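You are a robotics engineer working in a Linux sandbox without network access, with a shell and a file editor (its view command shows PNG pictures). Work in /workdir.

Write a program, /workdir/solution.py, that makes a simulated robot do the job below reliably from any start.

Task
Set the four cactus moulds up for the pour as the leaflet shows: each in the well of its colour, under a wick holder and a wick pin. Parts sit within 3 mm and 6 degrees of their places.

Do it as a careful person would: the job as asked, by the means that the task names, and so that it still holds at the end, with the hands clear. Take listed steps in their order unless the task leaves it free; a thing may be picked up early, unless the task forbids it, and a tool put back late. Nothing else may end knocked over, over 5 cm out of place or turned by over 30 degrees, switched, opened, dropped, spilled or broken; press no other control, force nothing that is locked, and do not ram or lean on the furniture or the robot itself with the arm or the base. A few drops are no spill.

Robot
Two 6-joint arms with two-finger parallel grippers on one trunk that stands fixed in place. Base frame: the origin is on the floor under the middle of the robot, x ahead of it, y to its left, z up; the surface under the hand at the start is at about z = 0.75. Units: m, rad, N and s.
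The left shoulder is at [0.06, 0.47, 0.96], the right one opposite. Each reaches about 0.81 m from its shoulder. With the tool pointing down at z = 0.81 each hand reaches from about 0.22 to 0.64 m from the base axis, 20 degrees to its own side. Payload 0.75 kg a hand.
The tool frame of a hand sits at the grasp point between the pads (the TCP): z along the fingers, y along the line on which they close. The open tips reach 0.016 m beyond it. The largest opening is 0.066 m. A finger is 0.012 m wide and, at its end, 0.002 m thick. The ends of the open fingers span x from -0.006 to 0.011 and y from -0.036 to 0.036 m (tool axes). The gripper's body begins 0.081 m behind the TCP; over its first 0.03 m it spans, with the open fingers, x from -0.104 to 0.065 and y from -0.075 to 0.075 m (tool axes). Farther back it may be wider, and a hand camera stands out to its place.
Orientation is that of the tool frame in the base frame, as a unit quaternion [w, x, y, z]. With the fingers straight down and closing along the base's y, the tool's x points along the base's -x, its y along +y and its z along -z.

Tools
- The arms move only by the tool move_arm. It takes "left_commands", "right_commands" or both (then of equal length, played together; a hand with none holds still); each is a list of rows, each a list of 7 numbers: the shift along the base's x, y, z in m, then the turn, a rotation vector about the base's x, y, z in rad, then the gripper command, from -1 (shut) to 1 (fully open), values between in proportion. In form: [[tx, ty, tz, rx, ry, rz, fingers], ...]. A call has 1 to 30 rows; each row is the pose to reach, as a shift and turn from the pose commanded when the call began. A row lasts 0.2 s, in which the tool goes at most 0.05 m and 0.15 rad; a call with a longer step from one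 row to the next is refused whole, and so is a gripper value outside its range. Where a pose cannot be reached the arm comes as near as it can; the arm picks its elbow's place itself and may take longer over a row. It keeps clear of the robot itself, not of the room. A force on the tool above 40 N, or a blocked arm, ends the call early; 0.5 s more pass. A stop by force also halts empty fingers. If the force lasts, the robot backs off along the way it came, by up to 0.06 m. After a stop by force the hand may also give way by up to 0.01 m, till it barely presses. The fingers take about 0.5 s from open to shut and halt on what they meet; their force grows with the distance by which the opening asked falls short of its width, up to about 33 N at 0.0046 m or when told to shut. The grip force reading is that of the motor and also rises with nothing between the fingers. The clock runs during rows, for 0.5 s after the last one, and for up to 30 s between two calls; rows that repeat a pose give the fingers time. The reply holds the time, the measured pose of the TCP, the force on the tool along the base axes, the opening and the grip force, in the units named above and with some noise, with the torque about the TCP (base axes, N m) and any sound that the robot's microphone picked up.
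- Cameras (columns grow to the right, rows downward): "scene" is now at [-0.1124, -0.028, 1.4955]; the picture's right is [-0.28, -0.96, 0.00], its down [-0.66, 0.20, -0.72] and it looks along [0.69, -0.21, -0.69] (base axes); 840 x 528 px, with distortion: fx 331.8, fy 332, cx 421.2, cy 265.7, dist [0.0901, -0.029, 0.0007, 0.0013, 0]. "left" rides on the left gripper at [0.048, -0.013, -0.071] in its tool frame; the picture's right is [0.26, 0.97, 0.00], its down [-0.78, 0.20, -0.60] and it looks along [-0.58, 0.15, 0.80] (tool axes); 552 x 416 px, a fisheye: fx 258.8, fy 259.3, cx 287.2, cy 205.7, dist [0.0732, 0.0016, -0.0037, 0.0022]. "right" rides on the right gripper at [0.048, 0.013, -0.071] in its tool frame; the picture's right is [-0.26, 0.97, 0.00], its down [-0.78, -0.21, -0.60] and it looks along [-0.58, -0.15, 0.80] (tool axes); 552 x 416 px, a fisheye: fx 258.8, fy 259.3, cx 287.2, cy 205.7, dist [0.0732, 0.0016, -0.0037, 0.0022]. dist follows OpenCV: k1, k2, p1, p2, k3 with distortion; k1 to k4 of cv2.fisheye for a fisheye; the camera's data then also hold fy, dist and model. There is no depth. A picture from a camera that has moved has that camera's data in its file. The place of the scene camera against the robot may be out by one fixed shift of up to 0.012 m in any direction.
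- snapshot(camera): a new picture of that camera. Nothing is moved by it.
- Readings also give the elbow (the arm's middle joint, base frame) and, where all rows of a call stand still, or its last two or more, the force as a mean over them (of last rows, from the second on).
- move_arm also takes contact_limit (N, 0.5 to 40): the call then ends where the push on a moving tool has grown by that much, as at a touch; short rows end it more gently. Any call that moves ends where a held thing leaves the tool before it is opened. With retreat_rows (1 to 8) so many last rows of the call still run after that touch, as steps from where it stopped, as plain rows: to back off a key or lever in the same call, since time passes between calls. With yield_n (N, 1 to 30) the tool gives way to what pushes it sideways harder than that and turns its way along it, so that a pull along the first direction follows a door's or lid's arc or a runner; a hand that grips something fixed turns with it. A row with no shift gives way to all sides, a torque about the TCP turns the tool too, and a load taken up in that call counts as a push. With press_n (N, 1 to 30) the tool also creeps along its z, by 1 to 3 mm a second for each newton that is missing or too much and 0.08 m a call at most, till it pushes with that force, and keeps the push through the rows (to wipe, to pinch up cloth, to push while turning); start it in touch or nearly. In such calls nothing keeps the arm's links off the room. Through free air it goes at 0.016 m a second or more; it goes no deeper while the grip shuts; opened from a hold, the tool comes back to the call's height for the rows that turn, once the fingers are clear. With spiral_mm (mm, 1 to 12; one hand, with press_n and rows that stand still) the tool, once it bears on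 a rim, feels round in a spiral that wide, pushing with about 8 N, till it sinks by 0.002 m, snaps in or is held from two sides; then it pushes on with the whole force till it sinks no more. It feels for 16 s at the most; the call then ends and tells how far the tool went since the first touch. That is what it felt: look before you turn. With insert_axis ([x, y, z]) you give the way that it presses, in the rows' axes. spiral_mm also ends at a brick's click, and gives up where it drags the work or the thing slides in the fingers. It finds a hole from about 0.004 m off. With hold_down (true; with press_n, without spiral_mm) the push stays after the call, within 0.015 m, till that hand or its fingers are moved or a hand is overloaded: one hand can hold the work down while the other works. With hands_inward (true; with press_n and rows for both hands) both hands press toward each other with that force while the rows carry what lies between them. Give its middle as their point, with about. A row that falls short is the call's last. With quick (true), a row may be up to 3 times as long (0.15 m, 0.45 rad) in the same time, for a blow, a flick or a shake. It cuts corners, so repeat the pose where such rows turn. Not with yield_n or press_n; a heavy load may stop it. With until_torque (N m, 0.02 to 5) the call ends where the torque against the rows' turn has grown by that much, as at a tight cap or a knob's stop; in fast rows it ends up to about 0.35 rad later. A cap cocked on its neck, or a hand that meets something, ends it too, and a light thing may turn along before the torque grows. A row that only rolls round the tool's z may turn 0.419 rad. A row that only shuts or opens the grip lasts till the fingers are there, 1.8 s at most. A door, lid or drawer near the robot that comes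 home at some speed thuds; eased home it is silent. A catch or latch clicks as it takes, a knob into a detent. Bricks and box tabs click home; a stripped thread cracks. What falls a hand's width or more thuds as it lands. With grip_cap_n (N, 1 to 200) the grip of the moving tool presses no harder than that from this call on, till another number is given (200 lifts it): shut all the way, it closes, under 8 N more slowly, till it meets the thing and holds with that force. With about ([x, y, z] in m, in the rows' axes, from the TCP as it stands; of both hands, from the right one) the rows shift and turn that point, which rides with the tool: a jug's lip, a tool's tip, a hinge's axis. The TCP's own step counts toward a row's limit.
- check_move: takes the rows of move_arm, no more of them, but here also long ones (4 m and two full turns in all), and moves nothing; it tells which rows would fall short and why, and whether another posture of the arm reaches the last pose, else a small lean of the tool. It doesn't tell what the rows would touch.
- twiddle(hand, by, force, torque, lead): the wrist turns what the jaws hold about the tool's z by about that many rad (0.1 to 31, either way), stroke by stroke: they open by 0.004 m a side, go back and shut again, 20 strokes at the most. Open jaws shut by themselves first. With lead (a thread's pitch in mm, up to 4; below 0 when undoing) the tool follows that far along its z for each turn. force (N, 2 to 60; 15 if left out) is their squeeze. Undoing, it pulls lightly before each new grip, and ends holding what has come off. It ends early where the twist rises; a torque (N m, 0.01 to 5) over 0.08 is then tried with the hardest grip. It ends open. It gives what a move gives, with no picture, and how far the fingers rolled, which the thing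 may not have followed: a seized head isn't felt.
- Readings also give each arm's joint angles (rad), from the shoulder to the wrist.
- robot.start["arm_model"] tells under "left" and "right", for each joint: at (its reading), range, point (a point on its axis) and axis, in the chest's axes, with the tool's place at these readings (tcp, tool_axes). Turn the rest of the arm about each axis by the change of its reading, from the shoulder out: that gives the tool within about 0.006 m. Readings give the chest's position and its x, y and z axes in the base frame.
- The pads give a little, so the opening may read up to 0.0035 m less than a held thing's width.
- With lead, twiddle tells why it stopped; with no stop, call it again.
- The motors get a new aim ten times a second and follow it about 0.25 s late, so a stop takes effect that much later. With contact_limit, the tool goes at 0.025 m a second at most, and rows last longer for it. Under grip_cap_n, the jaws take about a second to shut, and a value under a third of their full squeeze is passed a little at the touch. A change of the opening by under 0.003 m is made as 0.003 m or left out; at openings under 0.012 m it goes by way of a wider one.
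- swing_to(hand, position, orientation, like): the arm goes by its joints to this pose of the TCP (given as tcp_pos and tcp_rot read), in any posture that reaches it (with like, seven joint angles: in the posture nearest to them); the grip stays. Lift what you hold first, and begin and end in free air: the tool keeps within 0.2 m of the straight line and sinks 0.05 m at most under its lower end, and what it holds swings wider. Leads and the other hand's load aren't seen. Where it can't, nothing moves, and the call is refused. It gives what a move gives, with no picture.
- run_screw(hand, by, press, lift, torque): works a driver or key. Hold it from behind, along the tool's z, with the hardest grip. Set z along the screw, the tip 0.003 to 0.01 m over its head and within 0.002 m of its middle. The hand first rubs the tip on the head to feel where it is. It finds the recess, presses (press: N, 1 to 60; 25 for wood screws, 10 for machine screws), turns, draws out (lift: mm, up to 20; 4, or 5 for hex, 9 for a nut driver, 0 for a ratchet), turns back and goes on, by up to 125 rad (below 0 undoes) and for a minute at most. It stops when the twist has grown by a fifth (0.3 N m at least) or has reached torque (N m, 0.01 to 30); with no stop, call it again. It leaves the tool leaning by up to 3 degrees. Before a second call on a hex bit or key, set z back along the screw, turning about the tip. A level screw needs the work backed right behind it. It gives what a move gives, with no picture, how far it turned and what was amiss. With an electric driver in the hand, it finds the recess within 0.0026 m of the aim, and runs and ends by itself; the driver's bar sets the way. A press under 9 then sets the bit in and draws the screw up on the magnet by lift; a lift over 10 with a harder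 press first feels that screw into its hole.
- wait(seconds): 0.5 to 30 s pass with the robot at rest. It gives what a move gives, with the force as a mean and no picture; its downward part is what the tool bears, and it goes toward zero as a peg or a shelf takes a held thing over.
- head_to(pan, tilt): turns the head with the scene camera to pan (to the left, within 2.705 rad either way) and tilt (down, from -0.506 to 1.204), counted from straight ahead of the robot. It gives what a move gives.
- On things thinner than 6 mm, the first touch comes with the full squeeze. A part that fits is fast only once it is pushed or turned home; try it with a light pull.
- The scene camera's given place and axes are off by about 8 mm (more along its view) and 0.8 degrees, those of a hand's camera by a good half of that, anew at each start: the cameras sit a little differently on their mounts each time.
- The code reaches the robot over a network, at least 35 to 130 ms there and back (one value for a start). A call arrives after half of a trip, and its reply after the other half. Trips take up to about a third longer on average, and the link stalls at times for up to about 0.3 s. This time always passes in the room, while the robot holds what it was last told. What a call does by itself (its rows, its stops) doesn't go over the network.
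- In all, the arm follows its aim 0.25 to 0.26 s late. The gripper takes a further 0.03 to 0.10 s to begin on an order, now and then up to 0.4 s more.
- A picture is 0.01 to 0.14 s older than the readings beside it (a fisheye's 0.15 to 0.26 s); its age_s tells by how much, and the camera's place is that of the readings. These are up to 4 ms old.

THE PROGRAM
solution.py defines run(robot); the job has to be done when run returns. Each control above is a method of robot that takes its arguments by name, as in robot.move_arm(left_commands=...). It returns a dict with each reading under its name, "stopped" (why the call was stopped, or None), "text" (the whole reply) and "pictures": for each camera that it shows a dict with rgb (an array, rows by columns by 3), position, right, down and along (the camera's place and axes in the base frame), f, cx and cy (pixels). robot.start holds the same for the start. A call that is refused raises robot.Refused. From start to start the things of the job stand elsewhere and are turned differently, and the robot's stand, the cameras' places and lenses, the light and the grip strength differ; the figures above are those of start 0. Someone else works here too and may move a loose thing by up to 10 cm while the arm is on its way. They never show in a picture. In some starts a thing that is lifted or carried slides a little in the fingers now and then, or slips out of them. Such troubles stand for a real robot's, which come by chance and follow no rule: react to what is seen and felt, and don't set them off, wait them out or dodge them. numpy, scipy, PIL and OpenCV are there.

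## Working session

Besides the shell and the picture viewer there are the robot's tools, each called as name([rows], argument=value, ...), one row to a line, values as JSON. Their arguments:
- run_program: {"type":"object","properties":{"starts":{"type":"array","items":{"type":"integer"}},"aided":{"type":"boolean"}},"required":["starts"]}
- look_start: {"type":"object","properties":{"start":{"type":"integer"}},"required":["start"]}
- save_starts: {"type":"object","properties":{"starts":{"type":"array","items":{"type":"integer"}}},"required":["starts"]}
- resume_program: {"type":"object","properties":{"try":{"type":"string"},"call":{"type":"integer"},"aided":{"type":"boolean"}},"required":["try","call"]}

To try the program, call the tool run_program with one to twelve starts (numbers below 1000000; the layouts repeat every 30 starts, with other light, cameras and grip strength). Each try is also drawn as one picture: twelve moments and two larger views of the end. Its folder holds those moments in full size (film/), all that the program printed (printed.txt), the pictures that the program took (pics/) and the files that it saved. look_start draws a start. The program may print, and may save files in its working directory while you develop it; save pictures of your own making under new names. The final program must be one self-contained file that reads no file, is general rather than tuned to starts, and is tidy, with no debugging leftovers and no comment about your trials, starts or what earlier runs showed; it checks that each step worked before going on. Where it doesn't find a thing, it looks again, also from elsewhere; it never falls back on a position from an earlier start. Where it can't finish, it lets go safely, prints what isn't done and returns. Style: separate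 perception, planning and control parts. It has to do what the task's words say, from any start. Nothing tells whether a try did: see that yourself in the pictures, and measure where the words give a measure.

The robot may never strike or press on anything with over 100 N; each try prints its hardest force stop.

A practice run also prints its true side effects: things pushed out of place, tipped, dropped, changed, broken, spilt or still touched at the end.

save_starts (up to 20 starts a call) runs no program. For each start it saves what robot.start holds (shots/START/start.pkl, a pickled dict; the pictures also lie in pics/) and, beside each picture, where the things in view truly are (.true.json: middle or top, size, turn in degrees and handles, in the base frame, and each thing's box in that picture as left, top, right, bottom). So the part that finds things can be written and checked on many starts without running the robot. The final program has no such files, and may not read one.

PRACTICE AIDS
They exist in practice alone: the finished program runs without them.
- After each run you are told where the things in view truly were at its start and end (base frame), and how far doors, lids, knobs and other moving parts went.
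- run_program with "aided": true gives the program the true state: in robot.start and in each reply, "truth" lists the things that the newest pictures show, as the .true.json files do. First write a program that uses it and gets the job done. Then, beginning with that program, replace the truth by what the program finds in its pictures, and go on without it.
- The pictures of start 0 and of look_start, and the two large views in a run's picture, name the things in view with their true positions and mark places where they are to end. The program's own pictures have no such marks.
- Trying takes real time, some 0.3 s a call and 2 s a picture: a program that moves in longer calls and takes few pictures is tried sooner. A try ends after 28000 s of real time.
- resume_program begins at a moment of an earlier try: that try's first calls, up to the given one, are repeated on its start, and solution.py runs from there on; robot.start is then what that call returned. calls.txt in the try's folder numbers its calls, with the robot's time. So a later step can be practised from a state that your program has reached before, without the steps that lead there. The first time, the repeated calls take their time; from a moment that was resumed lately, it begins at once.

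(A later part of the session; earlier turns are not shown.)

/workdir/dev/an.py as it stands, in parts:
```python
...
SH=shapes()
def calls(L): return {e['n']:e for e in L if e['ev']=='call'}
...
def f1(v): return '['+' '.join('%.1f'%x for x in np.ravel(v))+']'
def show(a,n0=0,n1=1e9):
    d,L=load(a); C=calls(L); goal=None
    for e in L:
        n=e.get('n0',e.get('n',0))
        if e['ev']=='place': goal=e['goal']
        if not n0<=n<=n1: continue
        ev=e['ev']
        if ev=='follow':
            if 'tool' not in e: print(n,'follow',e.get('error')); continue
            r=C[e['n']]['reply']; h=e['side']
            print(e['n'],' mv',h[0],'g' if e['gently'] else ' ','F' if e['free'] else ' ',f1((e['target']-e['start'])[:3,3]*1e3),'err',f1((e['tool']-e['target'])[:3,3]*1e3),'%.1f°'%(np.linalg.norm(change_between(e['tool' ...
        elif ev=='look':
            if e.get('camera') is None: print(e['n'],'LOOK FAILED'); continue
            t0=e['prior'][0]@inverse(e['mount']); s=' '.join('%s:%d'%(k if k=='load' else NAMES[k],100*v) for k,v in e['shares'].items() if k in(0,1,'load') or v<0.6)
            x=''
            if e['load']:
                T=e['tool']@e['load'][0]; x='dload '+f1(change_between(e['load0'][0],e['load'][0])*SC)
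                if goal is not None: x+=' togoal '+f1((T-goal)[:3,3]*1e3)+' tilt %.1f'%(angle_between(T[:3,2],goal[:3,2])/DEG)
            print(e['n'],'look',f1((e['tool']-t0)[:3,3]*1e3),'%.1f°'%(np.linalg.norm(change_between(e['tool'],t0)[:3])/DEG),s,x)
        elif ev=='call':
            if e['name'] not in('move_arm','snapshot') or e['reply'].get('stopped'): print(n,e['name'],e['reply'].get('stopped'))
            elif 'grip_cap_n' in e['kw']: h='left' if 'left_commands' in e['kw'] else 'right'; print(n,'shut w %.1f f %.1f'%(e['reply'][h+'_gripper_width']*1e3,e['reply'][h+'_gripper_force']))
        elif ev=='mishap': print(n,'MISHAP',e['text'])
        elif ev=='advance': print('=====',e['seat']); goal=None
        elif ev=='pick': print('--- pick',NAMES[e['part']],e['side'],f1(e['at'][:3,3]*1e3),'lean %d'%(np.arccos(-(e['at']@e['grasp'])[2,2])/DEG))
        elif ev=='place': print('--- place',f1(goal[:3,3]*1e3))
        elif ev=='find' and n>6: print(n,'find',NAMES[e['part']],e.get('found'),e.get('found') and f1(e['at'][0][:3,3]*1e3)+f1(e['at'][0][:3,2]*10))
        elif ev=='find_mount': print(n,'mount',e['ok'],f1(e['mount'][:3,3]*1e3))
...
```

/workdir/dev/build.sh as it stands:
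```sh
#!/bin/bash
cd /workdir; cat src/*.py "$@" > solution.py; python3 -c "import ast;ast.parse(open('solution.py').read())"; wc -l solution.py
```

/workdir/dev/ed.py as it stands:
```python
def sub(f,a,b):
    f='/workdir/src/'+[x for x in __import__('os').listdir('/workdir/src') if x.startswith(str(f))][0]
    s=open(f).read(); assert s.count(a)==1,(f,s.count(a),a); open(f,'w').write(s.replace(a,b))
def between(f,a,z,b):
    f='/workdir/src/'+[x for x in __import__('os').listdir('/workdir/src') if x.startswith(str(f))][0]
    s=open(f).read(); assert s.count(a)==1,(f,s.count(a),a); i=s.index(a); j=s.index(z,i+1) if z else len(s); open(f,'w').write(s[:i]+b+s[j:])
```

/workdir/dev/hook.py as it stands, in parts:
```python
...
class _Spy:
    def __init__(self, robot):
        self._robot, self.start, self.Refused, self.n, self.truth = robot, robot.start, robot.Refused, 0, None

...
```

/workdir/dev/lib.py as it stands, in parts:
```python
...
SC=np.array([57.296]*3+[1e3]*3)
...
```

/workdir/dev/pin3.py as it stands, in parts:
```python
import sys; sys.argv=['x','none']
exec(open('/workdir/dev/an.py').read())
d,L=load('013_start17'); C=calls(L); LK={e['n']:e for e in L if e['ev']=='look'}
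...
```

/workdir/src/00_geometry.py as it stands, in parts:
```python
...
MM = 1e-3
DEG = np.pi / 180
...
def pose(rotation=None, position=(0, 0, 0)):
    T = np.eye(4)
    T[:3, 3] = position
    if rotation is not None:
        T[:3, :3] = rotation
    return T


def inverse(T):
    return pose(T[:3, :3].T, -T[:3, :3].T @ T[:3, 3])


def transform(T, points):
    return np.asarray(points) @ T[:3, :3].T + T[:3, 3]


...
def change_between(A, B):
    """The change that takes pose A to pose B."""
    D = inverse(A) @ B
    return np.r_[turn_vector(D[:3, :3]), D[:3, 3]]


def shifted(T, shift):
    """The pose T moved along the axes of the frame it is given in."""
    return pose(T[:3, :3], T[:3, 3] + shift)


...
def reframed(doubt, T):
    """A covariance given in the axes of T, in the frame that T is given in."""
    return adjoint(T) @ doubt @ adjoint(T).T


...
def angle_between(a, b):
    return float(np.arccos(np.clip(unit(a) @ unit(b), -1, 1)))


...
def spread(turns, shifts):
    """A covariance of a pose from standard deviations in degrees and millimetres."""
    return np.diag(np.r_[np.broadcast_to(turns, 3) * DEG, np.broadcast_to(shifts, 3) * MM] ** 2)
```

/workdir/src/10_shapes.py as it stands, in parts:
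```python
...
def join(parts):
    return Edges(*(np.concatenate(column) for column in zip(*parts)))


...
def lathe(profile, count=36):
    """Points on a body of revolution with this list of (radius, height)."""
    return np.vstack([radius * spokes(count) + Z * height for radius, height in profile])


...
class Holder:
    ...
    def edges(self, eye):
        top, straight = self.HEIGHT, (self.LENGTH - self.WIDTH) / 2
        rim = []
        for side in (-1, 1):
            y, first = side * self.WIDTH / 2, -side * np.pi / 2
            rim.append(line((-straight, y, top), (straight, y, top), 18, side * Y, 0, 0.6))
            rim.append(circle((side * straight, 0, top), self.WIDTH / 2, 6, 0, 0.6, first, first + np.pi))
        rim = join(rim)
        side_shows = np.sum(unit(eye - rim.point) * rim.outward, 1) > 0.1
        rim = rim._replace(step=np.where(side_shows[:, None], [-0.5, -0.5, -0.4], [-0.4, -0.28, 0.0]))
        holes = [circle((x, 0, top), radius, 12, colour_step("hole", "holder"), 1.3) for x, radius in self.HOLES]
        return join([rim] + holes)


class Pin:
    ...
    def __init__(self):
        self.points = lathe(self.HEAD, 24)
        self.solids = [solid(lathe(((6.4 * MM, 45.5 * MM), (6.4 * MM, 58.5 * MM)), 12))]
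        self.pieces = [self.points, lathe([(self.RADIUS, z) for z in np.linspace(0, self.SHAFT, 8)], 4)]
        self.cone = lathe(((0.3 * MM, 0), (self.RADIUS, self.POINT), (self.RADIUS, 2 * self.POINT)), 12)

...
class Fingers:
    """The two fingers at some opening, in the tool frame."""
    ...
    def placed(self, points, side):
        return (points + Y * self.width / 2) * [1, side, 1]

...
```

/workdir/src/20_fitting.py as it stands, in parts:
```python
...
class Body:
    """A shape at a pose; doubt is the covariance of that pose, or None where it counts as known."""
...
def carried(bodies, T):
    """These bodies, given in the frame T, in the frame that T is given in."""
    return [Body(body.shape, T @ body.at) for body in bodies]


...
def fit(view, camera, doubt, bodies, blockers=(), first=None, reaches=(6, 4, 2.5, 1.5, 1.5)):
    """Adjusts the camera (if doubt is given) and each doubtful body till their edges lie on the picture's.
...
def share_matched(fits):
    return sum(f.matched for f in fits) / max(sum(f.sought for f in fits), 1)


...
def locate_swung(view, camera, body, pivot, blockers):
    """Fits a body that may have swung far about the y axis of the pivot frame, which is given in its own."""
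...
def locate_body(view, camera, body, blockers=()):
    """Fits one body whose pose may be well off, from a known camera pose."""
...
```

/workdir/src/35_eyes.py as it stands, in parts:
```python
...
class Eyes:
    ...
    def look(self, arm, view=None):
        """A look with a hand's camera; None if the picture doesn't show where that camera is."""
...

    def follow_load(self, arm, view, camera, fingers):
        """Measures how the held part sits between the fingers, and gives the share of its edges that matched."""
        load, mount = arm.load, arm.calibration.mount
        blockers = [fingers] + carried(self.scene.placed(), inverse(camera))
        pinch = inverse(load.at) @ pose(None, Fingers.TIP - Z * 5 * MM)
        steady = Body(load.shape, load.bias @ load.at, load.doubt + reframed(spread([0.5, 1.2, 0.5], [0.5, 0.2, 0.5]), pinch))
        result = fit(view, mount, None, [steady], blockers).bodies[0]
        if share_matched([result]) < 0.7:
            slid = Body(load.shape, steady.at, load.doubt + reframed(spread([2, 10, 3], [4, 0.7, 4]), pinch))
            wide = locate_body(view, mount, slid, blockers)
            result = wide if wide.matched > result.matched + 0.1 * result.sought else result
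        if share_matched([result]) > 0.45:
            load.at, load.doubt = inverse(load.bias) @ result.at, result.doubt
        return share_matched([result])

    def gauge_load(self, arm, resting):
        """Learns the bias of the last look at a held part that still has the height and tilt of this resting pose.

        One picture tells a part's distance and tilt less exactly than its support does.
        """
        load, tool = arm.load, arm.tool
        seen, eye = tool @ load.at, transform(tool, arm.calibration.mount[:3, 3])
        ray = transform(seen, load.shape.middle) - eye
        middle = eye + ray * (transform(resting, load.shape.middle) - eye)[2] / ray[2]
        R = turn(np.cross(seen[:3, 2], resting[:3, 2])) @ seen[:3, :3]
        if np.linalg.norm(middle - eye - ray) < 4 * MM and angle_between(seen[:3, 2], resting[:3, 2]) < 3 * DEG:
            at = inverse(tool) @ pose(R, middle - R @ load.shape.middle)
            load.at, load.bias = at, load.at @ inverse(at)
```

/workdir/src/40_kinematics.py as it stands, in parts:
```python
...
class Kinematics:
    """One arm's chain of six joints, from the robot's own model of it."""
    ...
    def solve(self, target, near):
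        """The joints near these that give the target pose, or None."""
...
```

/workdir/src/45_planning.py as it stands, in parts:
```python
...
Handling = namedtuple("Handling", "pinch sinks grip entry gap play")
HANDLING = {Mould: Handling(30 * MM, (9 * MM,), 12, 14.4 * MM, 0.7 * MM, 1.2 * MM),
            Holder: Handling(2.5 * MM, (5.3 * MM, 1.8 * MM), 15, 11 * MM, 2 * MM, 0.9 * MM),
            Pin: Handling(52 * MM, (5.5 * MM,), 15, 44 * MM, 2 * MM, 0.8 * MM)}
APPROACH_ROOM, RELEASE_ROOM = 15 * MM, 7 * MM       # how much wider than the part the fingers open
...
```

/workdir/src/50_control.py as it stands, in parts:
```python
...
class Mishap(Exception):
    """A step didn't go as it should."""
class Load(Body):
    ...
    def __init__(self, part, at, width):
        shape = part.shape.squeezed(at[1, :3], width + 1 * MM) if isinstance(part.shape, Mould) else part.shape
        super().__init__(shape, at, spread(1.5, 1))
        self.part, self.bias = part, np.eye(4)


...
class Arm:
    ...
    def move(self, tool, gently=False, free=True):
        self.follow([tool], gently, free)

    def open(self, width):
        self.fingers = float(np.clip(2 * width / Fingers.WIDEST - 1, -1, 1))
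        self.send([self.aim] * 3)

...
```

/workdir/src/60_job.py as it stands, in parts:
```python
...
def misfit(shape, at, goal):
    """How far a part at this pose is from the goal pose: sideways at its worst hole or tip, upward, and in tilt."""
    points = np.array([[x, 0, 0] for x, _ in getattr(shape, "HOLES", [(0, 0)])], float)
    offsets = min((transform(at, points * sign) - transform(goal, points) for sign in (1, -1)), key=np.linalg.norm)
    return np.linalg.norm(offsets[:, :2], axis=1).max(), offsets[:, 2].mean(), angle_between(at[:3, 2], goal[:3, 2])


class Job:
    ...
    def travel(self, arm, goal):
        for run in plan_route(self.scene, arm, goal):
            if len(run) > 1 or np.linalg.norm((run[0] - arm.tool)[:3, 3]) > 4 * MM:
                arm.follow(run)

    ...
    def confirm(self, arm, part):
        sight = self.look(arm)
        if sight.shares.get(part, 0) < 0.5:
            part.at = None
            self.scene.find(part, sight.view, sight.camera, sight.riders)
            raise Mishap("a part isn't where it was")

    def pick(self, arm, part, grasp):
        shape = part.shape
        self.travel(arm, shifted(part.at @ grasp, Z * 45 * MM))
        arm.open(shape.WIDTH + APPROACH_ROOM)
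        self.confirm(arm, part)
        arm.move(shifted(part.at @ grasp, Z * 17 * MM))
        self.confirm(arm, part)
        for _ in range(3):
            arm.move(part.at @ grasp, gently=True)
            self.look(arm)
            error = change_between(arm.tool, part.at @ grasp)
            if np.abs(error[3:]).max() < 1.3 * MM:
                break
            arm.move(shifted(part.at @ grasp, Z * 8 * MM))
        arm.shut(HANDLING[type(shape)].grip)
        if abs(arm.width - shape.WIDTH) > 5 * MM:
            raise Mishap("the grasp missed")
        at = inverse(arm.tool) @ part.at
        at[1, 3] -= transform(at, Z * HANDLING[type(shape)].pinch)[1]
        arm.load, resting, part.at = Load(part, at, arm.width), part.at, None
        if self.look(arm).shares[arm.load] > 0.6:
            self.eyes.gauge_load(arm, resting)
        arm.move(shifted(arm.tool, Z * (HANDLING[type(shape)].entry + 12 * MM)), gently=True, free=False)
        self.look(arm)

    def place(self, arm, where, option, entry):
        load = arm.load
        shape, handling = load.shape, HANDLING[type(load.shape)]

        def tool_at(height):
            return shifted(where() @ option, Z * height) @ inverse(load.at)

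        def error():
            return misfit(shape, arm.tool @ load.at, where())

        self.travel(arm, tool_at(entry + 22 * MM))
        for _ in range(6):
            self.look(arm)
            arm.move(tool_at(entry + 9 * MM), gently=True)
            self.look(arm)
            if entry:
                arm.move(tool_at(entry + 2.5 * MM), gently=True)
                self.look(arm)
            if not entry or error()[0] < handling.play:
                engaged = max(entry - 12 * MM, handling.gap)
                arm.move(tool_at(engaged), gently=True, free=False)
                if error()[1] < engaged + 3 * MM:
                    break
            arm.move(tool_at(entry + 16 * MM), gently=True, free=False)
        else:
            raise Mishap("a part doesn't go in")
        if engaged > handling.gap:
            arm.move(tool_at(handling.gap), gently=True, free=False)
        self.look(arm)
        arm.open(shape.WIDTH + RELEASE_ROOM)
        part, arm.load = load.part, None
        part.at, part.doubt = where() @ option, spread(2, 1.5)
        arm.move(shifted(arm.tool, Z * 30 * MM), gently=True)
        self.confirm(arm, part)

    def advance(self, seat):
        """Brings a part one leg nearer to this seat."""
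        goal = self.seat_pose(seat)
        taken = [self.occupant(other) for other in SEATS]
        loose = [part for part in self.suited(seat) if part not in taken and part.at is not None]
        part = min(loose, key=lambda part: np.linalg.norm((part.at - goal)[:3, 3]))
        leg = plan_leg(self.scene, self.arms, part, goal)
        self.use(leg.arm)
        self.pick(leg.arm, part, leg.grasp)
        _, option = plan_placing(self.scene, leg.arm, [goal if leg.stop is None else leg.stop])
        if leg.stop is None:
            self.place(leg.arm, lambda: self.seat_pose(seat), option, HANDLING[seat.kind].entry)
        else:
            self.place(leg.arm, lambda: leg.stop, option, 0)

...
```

View /workdir/v/a.png

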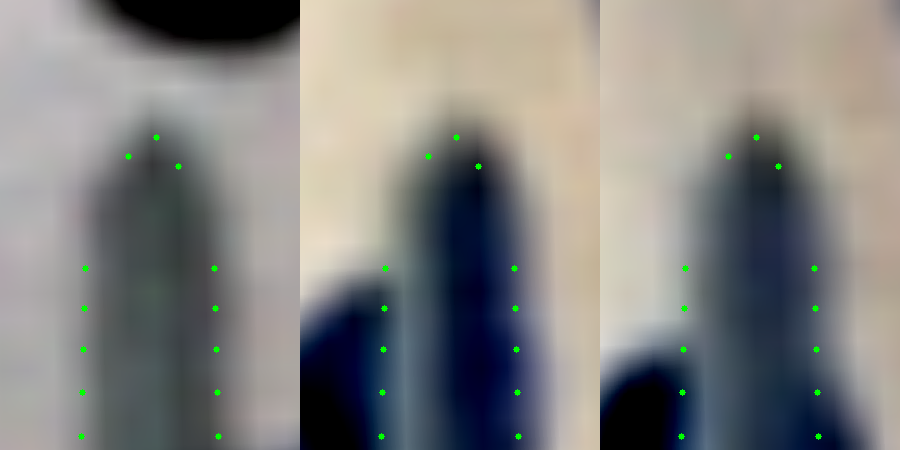

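```bash
cd /workdir; python3 - <<'E'
exec(open('/workdir/dev/ed.py').read())
sub(10,"lathe(((0.3 * MM, 0), (self.RADIUS, self.POINT)","lathe(((0.55 * MM, 0), (self.RADIUS, self.POINT)")
sub(10,"[-0.5, -0.5, -0.4], [-0.4, -0.28, 0.0]))","[-0.5, -0.5, -0.4], 0))")
between(35,"    def follow_load","    def gauge_load",'''    def follow_load(self, arm, view, camera, fingers):
        """Measures how the held part sits between the fingers, and gives the share of its edges that matched.

        It counts as having slid only where that fits the picture clearly better.
        """
        load, mount = arm.load, arm.calibration.mount
        shape, seen = load.shape, load.bias @ load.at
        blockers = [fingers] + carried(self.scene.placed(), inverse(camera))
        pinch = inverse(load.at) @ pose(None, Fingers.TIP - Z * 5 * MM)
        steady = load.doubt + reframed(spread([0.1, 0.3, 0.1], [0.15, 0.05, 0.15]), pinch)
        result = fit(view, mount, None, [Body(shape, seen, steady)], blockers, None, (3, 2, 1.5, 1.5)).bodies[0]
        loose = steady + reframed(spread([0.1, 10, 0.1], [4, 0.05, 4]), pinch)
        if isinstance(shape, Mould):
            loose += spread([1, 1, 6], [0.5, 0.5, 0])
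        slid = locate_body(view, mount, Body(shape, seen, loose), blockers)
        if isinstance(shape, Pin) and slid.score > result.score + 2:
            slid = locate_swung(view, mount, Body(shape, slid.at), pose(inverse(slid.at)[:3, :3], shape.middle), blockers)
        if slid.score > result.score + 2 + 0.04 * result.sought:
            result = slid
        if share_matched([result]) > 0.45:
            load.at, load.doubt = inverse(load.bias) @ result.at, result.doubt
        return share_matched([result])

''')
sub(50,"super().__init__(shape, at, spread(1.5, 1))","super().__init__(shape, at, spread(0.7, 0.7) if isinstance(shape, Pin) else spread([1.5, 1.5, 4], 1.5))")
sub(60,"        if self.look(arm).shares[arm.load] > 0.6:\n","        if not isinstance(shape, Pin) and self.look(arm).shares[arm.load] > 0.55:\n")
between(60,"    def place(self","    def advance",'''    def place(self, arm, where, option, entry):
        load = arm.load
        shape, handling = load.shape, HANDLING[type(load.shape)]

        def tool_at(height):
            return shifted(where() @ option, Z * height) @ inverse(load.at)

        def error():
            return misfit(shape, arm.tool @ load.at, where())

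        self.travel(arm, tool_at(entry + 22 * MM))
        for attempt in range(8):
            self.look(arm)
            arm.move(tool_at(entry + 9 * MM), gently=True)
            self.look(arm)
            if entry:
                arm.move(tool_at(entry + 2.5 * MM), gently=True)
                self.look(arm)
            if not entry or error()[0] < handling.play * (1 + 0.1 * attempt):
                engaged = max(entry - 9 * MM, handling.gap)
                arm.move(tool_at(engaged), gently=True, free=False)
                self.look(arm)
                if error()[1] < engaged + 3 * MM and error()[2] < 3 * DEG:
                    break
            arm.move(shifted(arm.tool, Z * (entry + 16 * MM - error()[1])), gently=True, free=False)
        else:
            raise Mishap("a part doesn't go in")
        if engaged > handling.gap:
            arm.move(tool_at(handling.gap), gently=True, free=False)
            self.look(arm)
        arm.open(shape.WIDTH + RELEASE_ROOM)
        part, arm.load = load.part, None
        part.at, part.doubt = where() @ option, spread([1, 1, 3], [1.5, 1.5, 1])
        arm.move(shifted(arm.tool, Z * 30 * MM), gently=True)
        self.confirm(arm, part)

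''')
sub(45,"0.7 * MM, 1.2 * MM)","0.7 * MM, 0.6 * MM)")
sub(45,"2 * MM, 0.8 * MM)","2 * MM, 1.0 * MM)")
E
python3 - <<'E'
s=open('/workdir/dev/an.py').read()
s=s.replace("""                if goal is not None: x+=' togoal '+f1((T-goal)[:3,3]*1e3)+' tilt %.1f'%(angle_between(T[:3,2],goal[:3,2])/DEG)
""","""                st=e['bodies'][1][0]; Tl=inverse(st)@T; x='dload '+f1(change_between(inverse(e['load0'][0]),inverse(e['load'][0]))*SC)
                if goal is not None: x+=' togoal '+f1((Tl-goal)[:3,3]*1e3)+' tilt %.1f'%(angle_between(T[:3,2],Z)/DEG)
                tr=truthof(C,e,T)
                if tr: x+=' E'+f1(tr[0])+' t%d'%tr[1]
""")
s=s.replace("if e['ev']=='place': goal=e['goal']","if e['ev']=='look' and e.get('bodies'): ST=e['bodies'][1][0]\n        if e['ev']=='place': goal=inverse(ST)@e['goal']")
s=s.replace("def show(","""def truthof(C,e,T):
    tr=C[e['n']]['reply'].get('truth')
    if not tr: return None
    S=[t for t in tr if t['name']=='mould stand'] or [t for c in C.values() for t in c['reply'].get('truth',[]) if t['name']=='mould stand']; S=np.array([*S[0]['centre'][:2],.759])
    sh=SH[e['held']]; m=transform(inverse(e['bodies'][1][0])@T,[0,0,sh.HEIGHT/2]); key={Mould:'cactus mould',Holder:'holder',Pin:'pin'}[type(sh)]
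    c=[(np.linalg.norm(np.array(t['centre'])-S-m),k) for k,t in enumerate(tr) if t['name'].endswith(key)]
    if not c: return None
    t=tr[min(c)[1]]; return (m-(np.array(t['centre'])-S))*1e3,t['tilt']
def show(""")
open('/workdir/dev/an.py','w').write(s)
E
dev/build.sh dev/hook.py
```

```text
1679 solution.py
```

run_program(starts=[17,27], aided=true)

```text
start 17: the program ran to its end; ended at 178 s after 119 calls; force stops 0; side effects: mould blue is still touched; picture: runs/014_start17/film.png
truly, at the start (base frame, m): pink cactus mould middle [0.465, 0.085, 0.779], turned -90.0 degrees; three-hole wick holder middle [0.465, -0.43, 0.773], turned -90.0 degrees; wick pin middle [0.335, -0.39, 0.792], turned -90.0 degrees; blue cactus mould middle [0.365, 0.085, 0.779], turned -90.0 degrees; three-hole wick holder middle [0.465, -0.47, 0.773], turned -90.0 degrees; wick pin middle [0.335, -0.44, 0.792], turned -90.0 degrees; yellow cactus mould middle [0.465, -0.003, 0.779], turned -90.0 degrees; three-hole wick holder middle [0.465, -0.51, 0.773], turned -90.0 degrees; wick pin middle [0.335, -0.49, 0.792], turned -90.0 degrees; purple cactus mould middle [0.365, -0.003, 0.779], turned -90.0 degrees; three-hole wick holder middle [0.465, -0.55, 0.773], turned -90.0 degrees; wick pin middle [0.335, -0.54, 0.792], turned -90.0 degrees; cactus mould board middle [0.405, -0.22, 0.778], turned -90.0 degrees; mould stand middle [0.465, -0.22, 0.789], turned -90.0 degrees; seven-cup succulent mould middle [0.611, -0.263, 0.836], turned -80.0 degrees; kitchen scale tare button middle [0.589, -0.13, 0.769], slid to -0.0 (shut 0.0, open 0.002)
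truly, at the end (base frame, m): pink cactus mould middle [0.465, 0.085, 0.779], turned -90.0 degrees; wick pin middle [0.335, -0.39, 0.792], turned -90.0 degrees; blue cactus mould middle [0.364, 0.086, 0.779], turned -91.0 degrees; wick pin middle [0.335, -0.44, 0.792], turned -90.0 degrees; yellow cactus mould middle [0.465, -0.26, 0.787], turned -90.0 degrees; wick pin middle [0.335, -0.49, 0.792], turned -90.0 degrees; purple cactus mould middle [0.465, -0.341, 0.787], turned -136.0 degrees; round candle glass middle [0.61, 0.06, 0.773], turned -90.0 degrees; brown mailer box middle [0.602, 0.2, 0.763], turned -88.0 degrees; tabbed wick middle [0.65, 0.115, 0.785], turned -90.0 degrees; kitchen scale tare button middle [0.589, -0.13, 0.769], slid to -0.0 (shut 0.0, open 0.002); mould stand middle [0.465, -0.22, 0.789], turned -90.0 degrees; tabbed wick middle [0.682, 0.127, 0.785], turned -90.0 degrees; cactus mould board middle [0.405, -0.22, 0.778], turned -90.0 degrees; round candle glass middle [0.7, 0.065, 0.773], turned -90.0 degrees; kitchen scale middle [0.675, -0.075, 0.759], turned -90.0 degrees
truly, parts that move: kitchen scale tare button slides from 0 (shut) to 2 (open) mm: -0 at the start, -0 to -0 on the way, -0 at the end; tool case lid turns from 0 (shut) to 100 (open) degrees: -0 at the start, -0 to -0 on the way, -0 at the end
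n) and self.look(arm).shares[arm.load] > 0.55:
                                      ~~~~~~~~~^^^^^
  File "solution.py", line 1459, in look
    raise Mishap(f"the {arm.side} camera doesn't show the kit where it should be")
<run_path>.Mishap: the right camera doesn't show the kit where it should be

calls 119 cpu 15 mishaps [(119, "the right camera doesn't show the kit where it should be")]

start 27: the program ran to its end; ended at 121 s after 76 calls; force stops 0; side effects: mould yellow is still touched; picture: runs/014_start27/film.png
truly, at the start (base frame, m): pink cactus mould middle [0.465, 0.135, 0.779], turned -90.0 degrees; three-hole wick holder middle [0.465, -0.38, 0.773], turned -90.0 degrees; wick pin middle [0.335, -0.34, 0.792], turned -90.0 degrees; blue cactus mould middle [0.365, 0.135, 0.779], turned -90.0 degrees; three-hole wick holder middle [0.465, -0.42, 0.773], turned -90.0 degrees; wick pin middle [0.335, -0.39, 0.792], turned -90.0 degrees; yellow cactus mould middle [0.465, 0.047, 0.779], turned -90.0 degrees; three-hole wick holder middle [0.465, -0.46, 0.773], turned -90.0 degrees; wick pin middle [0.335, -0.44, 0.792], turned -90.0 degrees; purple cactus mould middle [0.365, 0.047, 0.779], turned -90.0 degrees; three-hole wick holder middle [0.465, -0.5, 0.773], turned -90.0 degrees; wick pin middle [0.335, -0.49, 0.792], turned -90.0 degrees; cactus mould board middle [0.405, -0.17, 0.778], turned -90.0 degrees; mould stand middle [0.465, -0.17, 0.789], turned -90.0 degrees; brown mailer box middle [0.602, 0.25, 0.763], turned -88.0 degrees; seven-cup succulent mould middle [0.611, -0.213, 0.836], turned -80.0 degrees
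truly, at the end (base frame, m): pink cactus mould middle [0.465, 0.135, 0.779], turned -90.0 degrees; three-hole wick holder middle [0.465, -0.38, 0.773], turned -90.0 degrees; wick pin middle [0.335, -0.34, 0.792], turned -90.0 degrees; blue cactus mould middle [0.365, 0.135, 0.779], turned -90.0 degrees; three-hole wick holder middle [0.465, -0.42, 0.773], turned -90.0 degrees; wick pin middle [0.335, -0.39, 0.792], turned -90.0 degrees; yellow cactus mould middle [0.465, 0.047, 0.779], turned -90.0 degrees; three-hole wick holder middle [0.465, -0.46, 0.773], turned -90.0 degrees; wick pin middle [0.335, -0.44, 0.792], turned -90.0 degrees; purple cactus mould middle [0.464, -0.29, 0.787], turned -112.0 degrees; three-hole wick holder middle [0.465, -0.5, 0.773], turned -90.0 degrees; wick pin middle [0.335, -0.49, 0.792], turned -90.0 degrees; round candle glass middle [0.61, 0.11, 0.773], turned -90.0 degrees; kitchen scale tare button middle [0.589, -0.08, 0.769], slid to -0.0 (shut 0.0, open 0.002); mould stand middle [0.465, -0.17, 0.789], turned -90.0 degrees; tabbed wick middle [0.65, 0.165, 0.785], turned -90.0 degrees
truly, parts that move: kitchen scale tare button slides from 0 (shut) to 2 (open) mm: -0 at the start, -0 to -0 on the way, -0 at the end; tool case lid turns from 0 (shut) to 100 (open) degrees: -0 at the start, -0 to -0 on the way, -0 at the end
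n) and self.look(arm).shares[arm.load] > 0.55:
                                      ~~~~~~~~~^^^^^
  File "solution.py", line 1459, in look
    raise Mishap(f"the {arm.side} camera doesn't show the kit where it should be")
<run_path>.Mishap: the right camera doesn't show the kit where it should be

calls 76 cpu 13 mishaps [(76, "the right camera doesn't show the kit where it should be")]
```

```bash
cd /workdir; python3 dev/an.py show 014_start17 14 | cut -c1-190; python3 dev/an.py pics 014_start17 2 1.5 117 118
```

```text
14 swing_to None
--- pick Mpu right [379.0 -3.6 759.0] lean 7
16  mv r   F [62.1 516.7 -184.4] err [0.5 2.3 2.6] 0.2° w 66.0 F [-2.0 -0.9 0.5]
17  mv r   F [-0.5 -2.3 -3.8] err [-0.5 0.9 1.3] 0.2° w 66.0 F [2.1 3.0 -0.6]
19 look [-3.4 -3.0 0.9] 0.3° board:90 stand:91 
20  mv r   F [3.5 2.1 -30.0] err [0.1 -1.1 -0.9] 0.1° w 66.0 F [-1.3 -0.5 0.0]
21 look [-0.0 0.1 -0.2] 0.1° board:79 stand:81 
22  mv r g F [-0.3 0.8 -15.8] err [0.2 -0.5 0.8] 0.4° w 66.0 F [-0.1 0.6 1.1]
23 look [0.1 0.1 -0.0] 0.1° board:82 stand:82 
24 shut w 47.3 f 9.9
25 look [-0.3 -0.1 0.2] 0.0° board:84 stand:97 load:88 dload [0.2 -0.5 -0.3 0.9 -0.2 0.1] E[0.9 -0.6 0.4] t0
26  mv r g   [0.0 0.0 26.4] err [0.3 0.2 3.9] 0.2° w 47.3 F [1.8 1.2 -1.6]
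27 look [-0.1 0.0 -0.1] 0.0° board:81 stand:90 load:90 dload [-0.0 0.3 -0.0 0.0 -0.0 -0.0] E[0.2 0.0 0.2] t0
--- place [-0.0 -120.0 8.0]
28  mv r   F [0.0 0.0 47.8] err [-0.6 -1.3 1.3] 0.1° w 47.1 F [0.4 0.5 -1.6]
29  mv r   F [106.5 -333.9 -1.3] err [0.5 -2.0 0.7] 0.1° w 47.1 F [3.7 1.5 -1.1]
30  mv r   F [-0.5 2.0 -34.3] err [-0.6 -0.3 -1.5] 0.3° w 47.1 F [0.5 0.7 1.3]
31 look [0.6 2.0 0.1] 0.2° board:100 stand:91 load:85 dload [0.0 0.1 -0.0 0.0 -0.0 -0.0] togoal [-0.4 1.6 35.0] tilt 0.1 E[-0.3 -0.4 0.0] t0
32  mv r g F [0.3 -1.6 -11.6] err [0.1 0.4 -0.9] 0.1° w 47.1 F [1.3 0.9 0.9]
33 look [-0.1 -0.1 0.0] 0.0° board:100 stand:94 load:83 dload [-0.0 0.0 -0.0 -0.0 -0.0 0.0] togoal [-0.1 0.3 22.6] tilt 0.1 E[-0.1 0.3 0.6] t0
34  mv r g F [0.1 -0.3 -5.7] err [-0.1 0.1 -0.1] 0.1° w 47.1 F [0.3 0.3 0.4]
35 look [0.1 0.1 0.1] 0.0° board:97 stand:86 load:87 dload [0.0 0.0 -0.0 0.0 -0.0 -0.0] togoal [0.1 0.3 16.9] tilt 0.1 E[0.1 0.3 -0.1] t0
36  mv r g   [-0.1 -0.2 -11.5] err [-0.4 -0.7 -0.9] 0.1° w 47.1 F [0.7 0.1 0.3]
37 look [-0.1 -0.1 0.1] 0.0° board:94 stand:70 load:85 dload [0.0 0.1 -0.0 0.0 0.0 -0.0] togoal [-0.4 -0.9 4.6] tilt 0.1 E[-0.5 0.1 0.6] t0
38  mv r g   [0.4 1.0 -3.9] err [-0.1 -1.2 0.4] 0.1° w 46.9 F [-1.4 0.0 0.1]
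39 look [-0.1 0.2 -0.1] 0.0° board:100 stand:68 load:88 dload [-0.0 0.0 -0.0 0.0 0.0 -0.0] togoal [-0.2 -0.8 1.0] tilt 0.1 E[-0.2 0.1 0.0] t0
41  mv r g F [0.0 0.0 30.0] err [0.5 0.2 0.6] 0.3° w 58.0 F [0.6 -0.2 -1.7]
42 look [0.1 0.1 0.1] 0.1° board:100 stand:87 
===== ('Mould', 'yellow')
--- pick Mye right [479.3 -1.6 759.0] lean 15
43  mv r   F [0.0 0.0 17.7] err [-0.2 0.2 0.4] 0.1° w 58.0 F [0.8 -0.8 -1.9]
44  mv r   F [-6.7 337.8 -0.4] err [1.4 -0.9 1.8] 0.4° w 58.0 F [-3.8 -5.1 -1.1]
45  mv r   F [-1.4 0.9 -11.0] err [0.1 0.9 -1.2] 0.2° w 58.0 F [0.4 0.7 2.1]
47 look [0.6 -0.3 -0.0] 0.2° board:100 stand:87 
48  mv r   F [-0.6 -0.2 -26.0] err [-0.3 -0.4 0.5] 0.1° w 66.0 F [0.9 -0.3 0.8]
49 look [-0.0 0.2 0.1] 0.1° board:100 stand:77 
50  mv r g F [0.3 0.2 -17.6] err [-1.7 0.9 1.7] 0.4° w 66.0 F [0.3 1.2 2.1]
51 look [0.1 -0.2 -0.1] 0.0° board:100 stand:83 
52  mv r   F [1.4 -0.7 6.5] err [-2.1 -0.5 -3.9] 0.5° w 66.0 F [0.3 -1.0 -1.6]
53  mv r g F [2.1 0.5 -4.1] err [0.0 -0.6 2.5] 0.1° w 66.0 F [-1.8 -0.6 1.1]
54 look [-0.2 0.1 -0.3] 0.1° board:100 stand:79 
55  mv r   F [0.1 0.5 5.7] err [-0.2 -0.5 -1.6] 0.2° w 66.0 F [1.0 -0.2 -1.0]
56  mv r g F [0.2 0.5 -6.4] err [1.3 1.0 1.3] 0.3° w 66.0 F [-0.7 -0.4 1.1]
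57 look [0.2 -0.1 -0.3] 0.1° board:100 stand:79 
58  mv r   F [-1.6 -0.9 7.0] err [-0.2 -0.9 -1.0] 0.5° w 66.0 F [2.3 2.4 -2.6]
59 shut w 46.2 f 9.8
60 look [-0.4 -0.3 0.0] 0.1° board:88 stand:80 load:85 dload [-0.6 -0.6 -0.5 -0.1 -0.3 1.0] E[-0.9 -1.5 0.1] t0
61  mv r g   [0.0 0.0 26.4] err [0.1 0.0 -0.6] 0.2° w 46.1 F [0.1 0.6 -2.6]
62 look [0.4 0.3 0.2] 0.1° board:76 stand:81 load:83 dload [0.0 -0.1 -0.0 -0.0 -0.0 0.0] E[-0.2 -0.6 0.2] t0
--- place [0.0 -40.0 8.0]
63  mv r   F [0.0 0.0 49.4] err [-0.0 0.2 0.2] 0.3° w 46.1 F [1.7 2.3 -1.7]
64  mv r   F [5.6 -256.6 -0.2] err [-0.3 -0.4 -0.4] 0.2° w 46.1 F [3.7 2.5 -1.5]
65  mv r   F [0.3 0.4 -30.8] err [0.7 -0.6 -1.9] 0.2° w 46.1 F [0.8 0.2 0.8]
66 look [0.0 0.5 0.1] 0.0° stand:82 load:82 dload [0.2 1.2 0.0 -1.1 0.1 -2.3] togoal [1.9 0.3 32.1] tilt 1.1 E[-0.4 -0.0 0.1] t1
67  mv r g F [-1.2 0.4 -8.7] err [-0.3 -0.4 -1.6] 0.2° w 46.1 F [-2.9 -1.6 0.0]
68 look [-0.2 -0.1 -0.0] 0.0° stand:83 load:80 dload [0.0 -0.0 -0.0 -0.0 -0.0 0.1] togoal [-0.7 -0.5 21.8] tilt 0.2 E[-0.6 -0.5 0.8] t0
69  mv r g F [0.6 0.5 -4.9] err [0.9 0.0 0.2] 0.5° w 46.1 F [0.7 0.5 1.3]
70 look [0.2 -0.1 0.1] 0.1° stand:81 load:80 dload [0.0 -0.0 -0.0 -0.0 -0.0 0.0] togoal [1.5 -0.1 17.2] tilt 0.3 E[-0.6 -0.1 0.2] t1
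71  mv r g   [0.0 0.0 13.2] err [0.1 0.4 -0.3] 0.2° w 46.1 F [-0.3 -1.1 -3.4]
72 look [-0.4 0.1 -0.4] 0.1° stand:83 load:81 dload [0.0 -0.0 -0.0 0.0 -0.0 -0.0] togoal [1.1 0.3 29.7] tilt 0.3 E[-0.0 -0.6 0.7] t1
73  mv r g F [-0.8 -0.4 -6.3] err [0.7 1.8 0.5] 0.4° w 46.1 F [-0.3 0.1 -0.2]
74 look [0.3 -0.1 0.3] 0.0° stand:84 load:83 dload [0.0 0.0 -0.0 0.0 0.0 -0.0] togoal [1.4 1.8 24.2] tilt 0.2 E[-0.7 -0.3 0.2] t1
75  mv r g F [-1.2 -1.7 -7.3] err [-0.8 0.5 0.6] 0.4° w 46.1 F [-0.3 0.3 1.1]
76 look [-0.1 0.1 0.1] 0.0° stand:80 load:83 dload [0.0 -0.0 0.0 -0.0 0.0 0.0] togoal [-0.8 0.7 17.6] tilt 0.1 E[0.1 -0.3 0.6] t1
77  mv r g   [0.0 0.0 12.8] err [0.1 -0.3 -0.7] 0.1° w 46.1 F [-0.5 -0.9 -3.3]
78 look [-0.1 -0.0 -0.2] 0.0° stand:82 load:84 dload [-0.0 -0.0 0.0 -0.0 0.0 0.0] togoal [-1.0 0.3 29.5] tilt 0.1 E[-0.9 -0.7 0.5] t0
79  mv r g F [1.0 -0.3 -6.1] err [1.1 1.0 1.7] 0.3° w 46.1 F [0.9 0.1 0.9]
80 look [-0.0 0.1 0.0] 0.0° stand:85 load:81 dload [0.0 0.0 -0.0 -0.0 -0.0 -0.0] togoal [1.4 1.3 25.1] tilt 0.3 E[-0.7 0.2 0.1] t1
81  mv r g F [-1.1 -1.2 -8.2] err [-1.1 0.2 -0.0] 0.3° w 46.1 F [0.2 0.0 0.9]
82 look [0.1 -0.1 -0.2] 0.0° stand:79 load:83 dload [-0.0 -0.0 -0.0 0.0 -0.0 0.0] togoal [-1.2 -0.1 16.7] tilt 0.3 E[-0.1 -0.1 0.7] t0
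83  mv r g   [0.0 0.0 13.7] err [0.1 -0.5 1.3] 0.2° w 46.1 F [1.7 0.9 -1.4]
84 look [-0.0 0.1 0.2] 0.1° stand:82 load:83 dload [-0.0 0.0 0.0 -0.0 -0.0 0.0] togoal [-1.1 -0.6 31.9] tilt 0.2 E[-0.0 -0.5 -0.1] t0
85  mv r g F [0.9 0.4 -8.5] err [0.9 0.7 0.7] 0.3° w 46.1 F [-0.1 0.1 0.9]
86 look [0.0 -0.0 -0.0] 0.0° stand:87 load:80 dload [-0.0 0.0 -0.0 0.0 -0.0 -0.0] togoal [1.2 0.8 24.1] tilt 0.3 E[-0.9 -0.3 0.1] t1
87  mv r g F [-0.9 -0.7 -7.2] err [-1.0 0.7 0.2] 0.3° w 46.1 F [0.1 -1.5 0.8]
88 look [-0.1 -0.0 0.0] 0.0° stand:80 load:86 dload [0.0 -0.0 0.0 -0.0 0.0 -0.0] togoal [-1.2 0.9 17.1] tilt 0.3 E[-0.1 -0.2 0.1] t1
89  mv r g   [0.0 0.0 13.3] err [-1.1 -0.6 -1.1] 0.0° w 46.1 F [-0.4 -0.2 -3.0]
90 look [0.1 0.1 -0.0] 0.0° stand:83 load:82 dload [-0.0 0.0 0.0 -0.0 0.0 -0.0] togoal [-2.1 0.4 29.3] tilt 0.3 E[-0.1 -0.7 0.3] t1
91  mv r g F [2.1 -0.1 -5.9] err [-0.5 -0.5 -0.7] 0.2° w 46.1 F [-2.5 -1.1 0.1]
92 look [0.0 -0.0 0.0] 0.0° stand:83 load:83 dload [0.0 0.0 0.0 -0.0 0.0 0.0] togoal [-0.7 -0.5 22.8] tilt 0.2 E[-0.7 -0.5 0.8] t0
93  mv r g F [0.6 0.5 -5.9] err [0.9 0.1 0.9] 0.1° w 46.1 F [0.6 0.0 0.1]
94 look [0.0 0.1 0.0] 0.0° stand:79 load:83 dload [0.0 -0.0 0.0 0.0 0.0 -0.0] togoal [1.0 0.4 17.9] tilt 0.1 E[-0.0 -0.6 -0.1] t0
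95  mv r g   [0.0 0.0 12.5] err [-0.0 -0.4 -0.2] 0.3° w 46.1 F [0.6 -0.2 -3.2]
96 look [0.0 -0.1 0.1] 0.0° stand:82 load:83 dload [-0.0 -0.0 0.0 0.0 -0.0 -0.0] togoal [0.9 -0.4 30.3] tilt 0.2 E[-0.1 -0.3 0.3] t0
97  mv r g F [-1.0 0.2 -6.9] err [0.1 0.6 0.5] 0.1° w 46.1 F [-0.7 0.5 0.8]
98 look [0.0 -0.0 -0.2] 0.1° stand:84 load:82 dload [0.0 0.0 0.0 -0.0 0.0 0.0] togoal [0.1 0.6 23.7] tilt 0.2 E[-0.9 -0.4 0.7] t0
99  mv r g F [-0.2 -0.5 -6.8] err [-0.5 -0.1 -0.1] 0.3° w 46.1 F [0.3 -0.3 1.7]
100 look [0.0 0.1 0.1] 0.0° stand:80 load:82 dload [-0.0 0.0 -0.0 -0.0 0.0 -0.0] togoal [-0.6 0.2 16.9] tilt 0.3 E[-0.5 0.1 -0.1] t0
101  mv r g   [0.4 -0.0 -11.5] err [0.0 0.3 -0.1] 0.3° w 46.1 F [1.0 -0.1 0.6]
102 look [0.1 -0.1 0.0] 0.0° stand:81 load:89 dload [-0.0 -0.0 0.0 -0.0 0.0 0.0] togoal [-0.0 0.1 5.4] tilt 0.3 E[0.0 0.1 0.4] t0
103  mv r g   [-0.2 -0.1 -4.7] err [-0.1 -0.3 -0.3] 0.3° w 46.1 F [1.0 0.1 2.9]
104 look [-0.1 0.0 0.1] 0.0° stand:78 load:90 dload [-0.0 -0.0 0.0 0.0 -0.0 0.0] togoal [-0.5 -0.2 0.5] tilt 0.3 E[-0.4 -0.2 0.5] t0
106  mv r g F [0.0 0.0 30.0] err [-0.0 1.1 -0.1] 0.2° w 58.1 F [0.0 0.7 -2.1]
107 look [-0.1 -0.0 -0.2] 0.1° stand:89 
===== ('Mould', 'blue')
--- pick Mbl right [377.0 85.1 759.0] lean 24
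108  mv r   F [0.0 0.0 5.0] err [-0.2 -0.0 0.5] 0.0° w 58.1 F [-0.2 -0.3 -1.6]
109  mv r   F [-107.7 341.5 -0.5] err [0.7 -0.6 1.0] 0.2° w 58.1 F [0.1 -2.9 0.1]
110  mv r   F [-0.7 0.6 -11.8] err [0.4 -0.4 0.0] 0.2° w 58.1 F [-0.3 0.5 1.1]
112 look [-0.1 0.1 -0.3] 0.1° board:68 
113  mv r   F [0.1 0.6 -25.6] err [0.5 -0.8 -0.0] 0.3° w 66.0 F [-0.1 -0.7 1.1]
114 look [-0.2 0.2 -0.0] 0.1° board:82 Mpi:44 
115  mv r g F [-0.4 0.5 -16.9] err [-0.4 0.6 0.9] 0.2° w 66.0 F [-0.8 0.7 1.0]
116 look [0.0 -0.1 -0.2] 0.1° board:80 Mpi:57 
117 shut w 47.3 f 9.9
118 LOOK FAILED
119 LOOK FAILED
119 MISHAP the right camera doesn't show the kit where it should be
```

View /workdir/v/a.png

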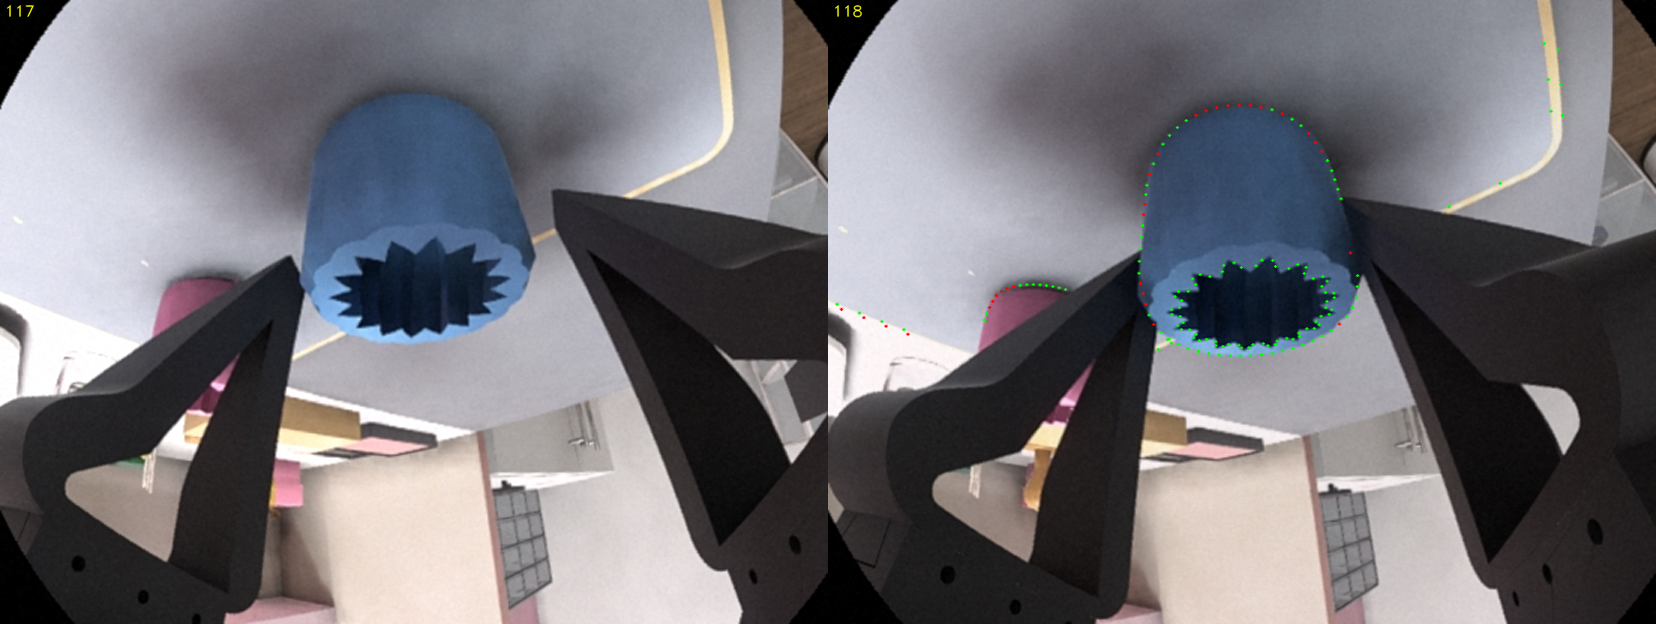

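```bash
cd /workdir; cat > dev/fr3.py <<'E'
import sys; A=sys.argv[1:]; sys.argv=['x','none']
exec(open('/workdir/dev/an.py').read())
def kin(L,side): return Kinematics(L[0]['model'][side],pose(None,[0,0,0.96]))
d,L=load(A[0]); C=calls(L); K={s:kin(L,s) for s in ('left','right')}
for e in L:
    if e['ev']=='follow' and 'q' in e and int(A[1])<=e['n']<=int(A[2]):
        k=K[e['side']]; c=k.solve(e['aim'],e['q'])
        rows=len(C[e['n']]['kw'][e['side']+'_commands'])
        print(e['n'],'%2d'%rows,'dq',' '.join('%6.1f'%x for x in (e['q']-e['q0'])*1e3),'| q-c',' '.join('%6.1f'%x for x in (e['q']-c)*1e3),'| way',' '.join('%4.1f'%x for x in e['drag']),'t %.1f'%(C[e['n']]['reply']['t']-C[e['n']-1]['reply']['t']))
E
python3 dev/fr3.py 014_start17 63 106; python3 dev/fr3.py 013_start17 50 88
```

```text
50 13 dq  238.5  530.4 -816.6  -90.0  399.6  549.0 | q-c   -1.6    5.4   14.3    5.1   -1.9   -7.3 | way  1.0  1.0 -1.0 -1.0  1.0  1.0 t 3.1Traceback (most recent call last):
  File "/workdir/dev/fr3.py", line 9, in <module>
    print(e['n'],'%2d'%rows,'dq',' '.join('%6.1f'%x for x in (e['q']-e['q0'])*1e3),'| q-c',' '.join('%6.1f'%x for x in (e['q']-c)*1e3),'| way',' '.join('%4.1f'%x for x in e['drag']),'t %.1f'%(C[e['n']]['reply']['t']-C[e['n']-1]['reply']['t']))
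                                                                                                                                                                                                                        ~~~~~~~~~~~~~~~~~~~~^^^^^
KeyError: 't'
Traceback (most recent call last):
  File "/workdir/dev/fr3.py", line 9, in <module>
    print(e['n'],'%2d'%rows,'dq',' '.join('%6.1f'%x for x in (e['q']-e['q0'])*1e3),'| q-c',' '.join('%6.1f'%x for x in (e['q']-c)*1e3),'| way',' '.join('%4.1f'%x for x in e['drag']),'t %.1f'%(C[e['n']]['reply']['t']-C[e['n']-1]['reply']['t']))
                                                                                                                                                                                                                        ~~~~~~~~~~~~~~~~~~~~^^^^^
KeyError: 't'
```

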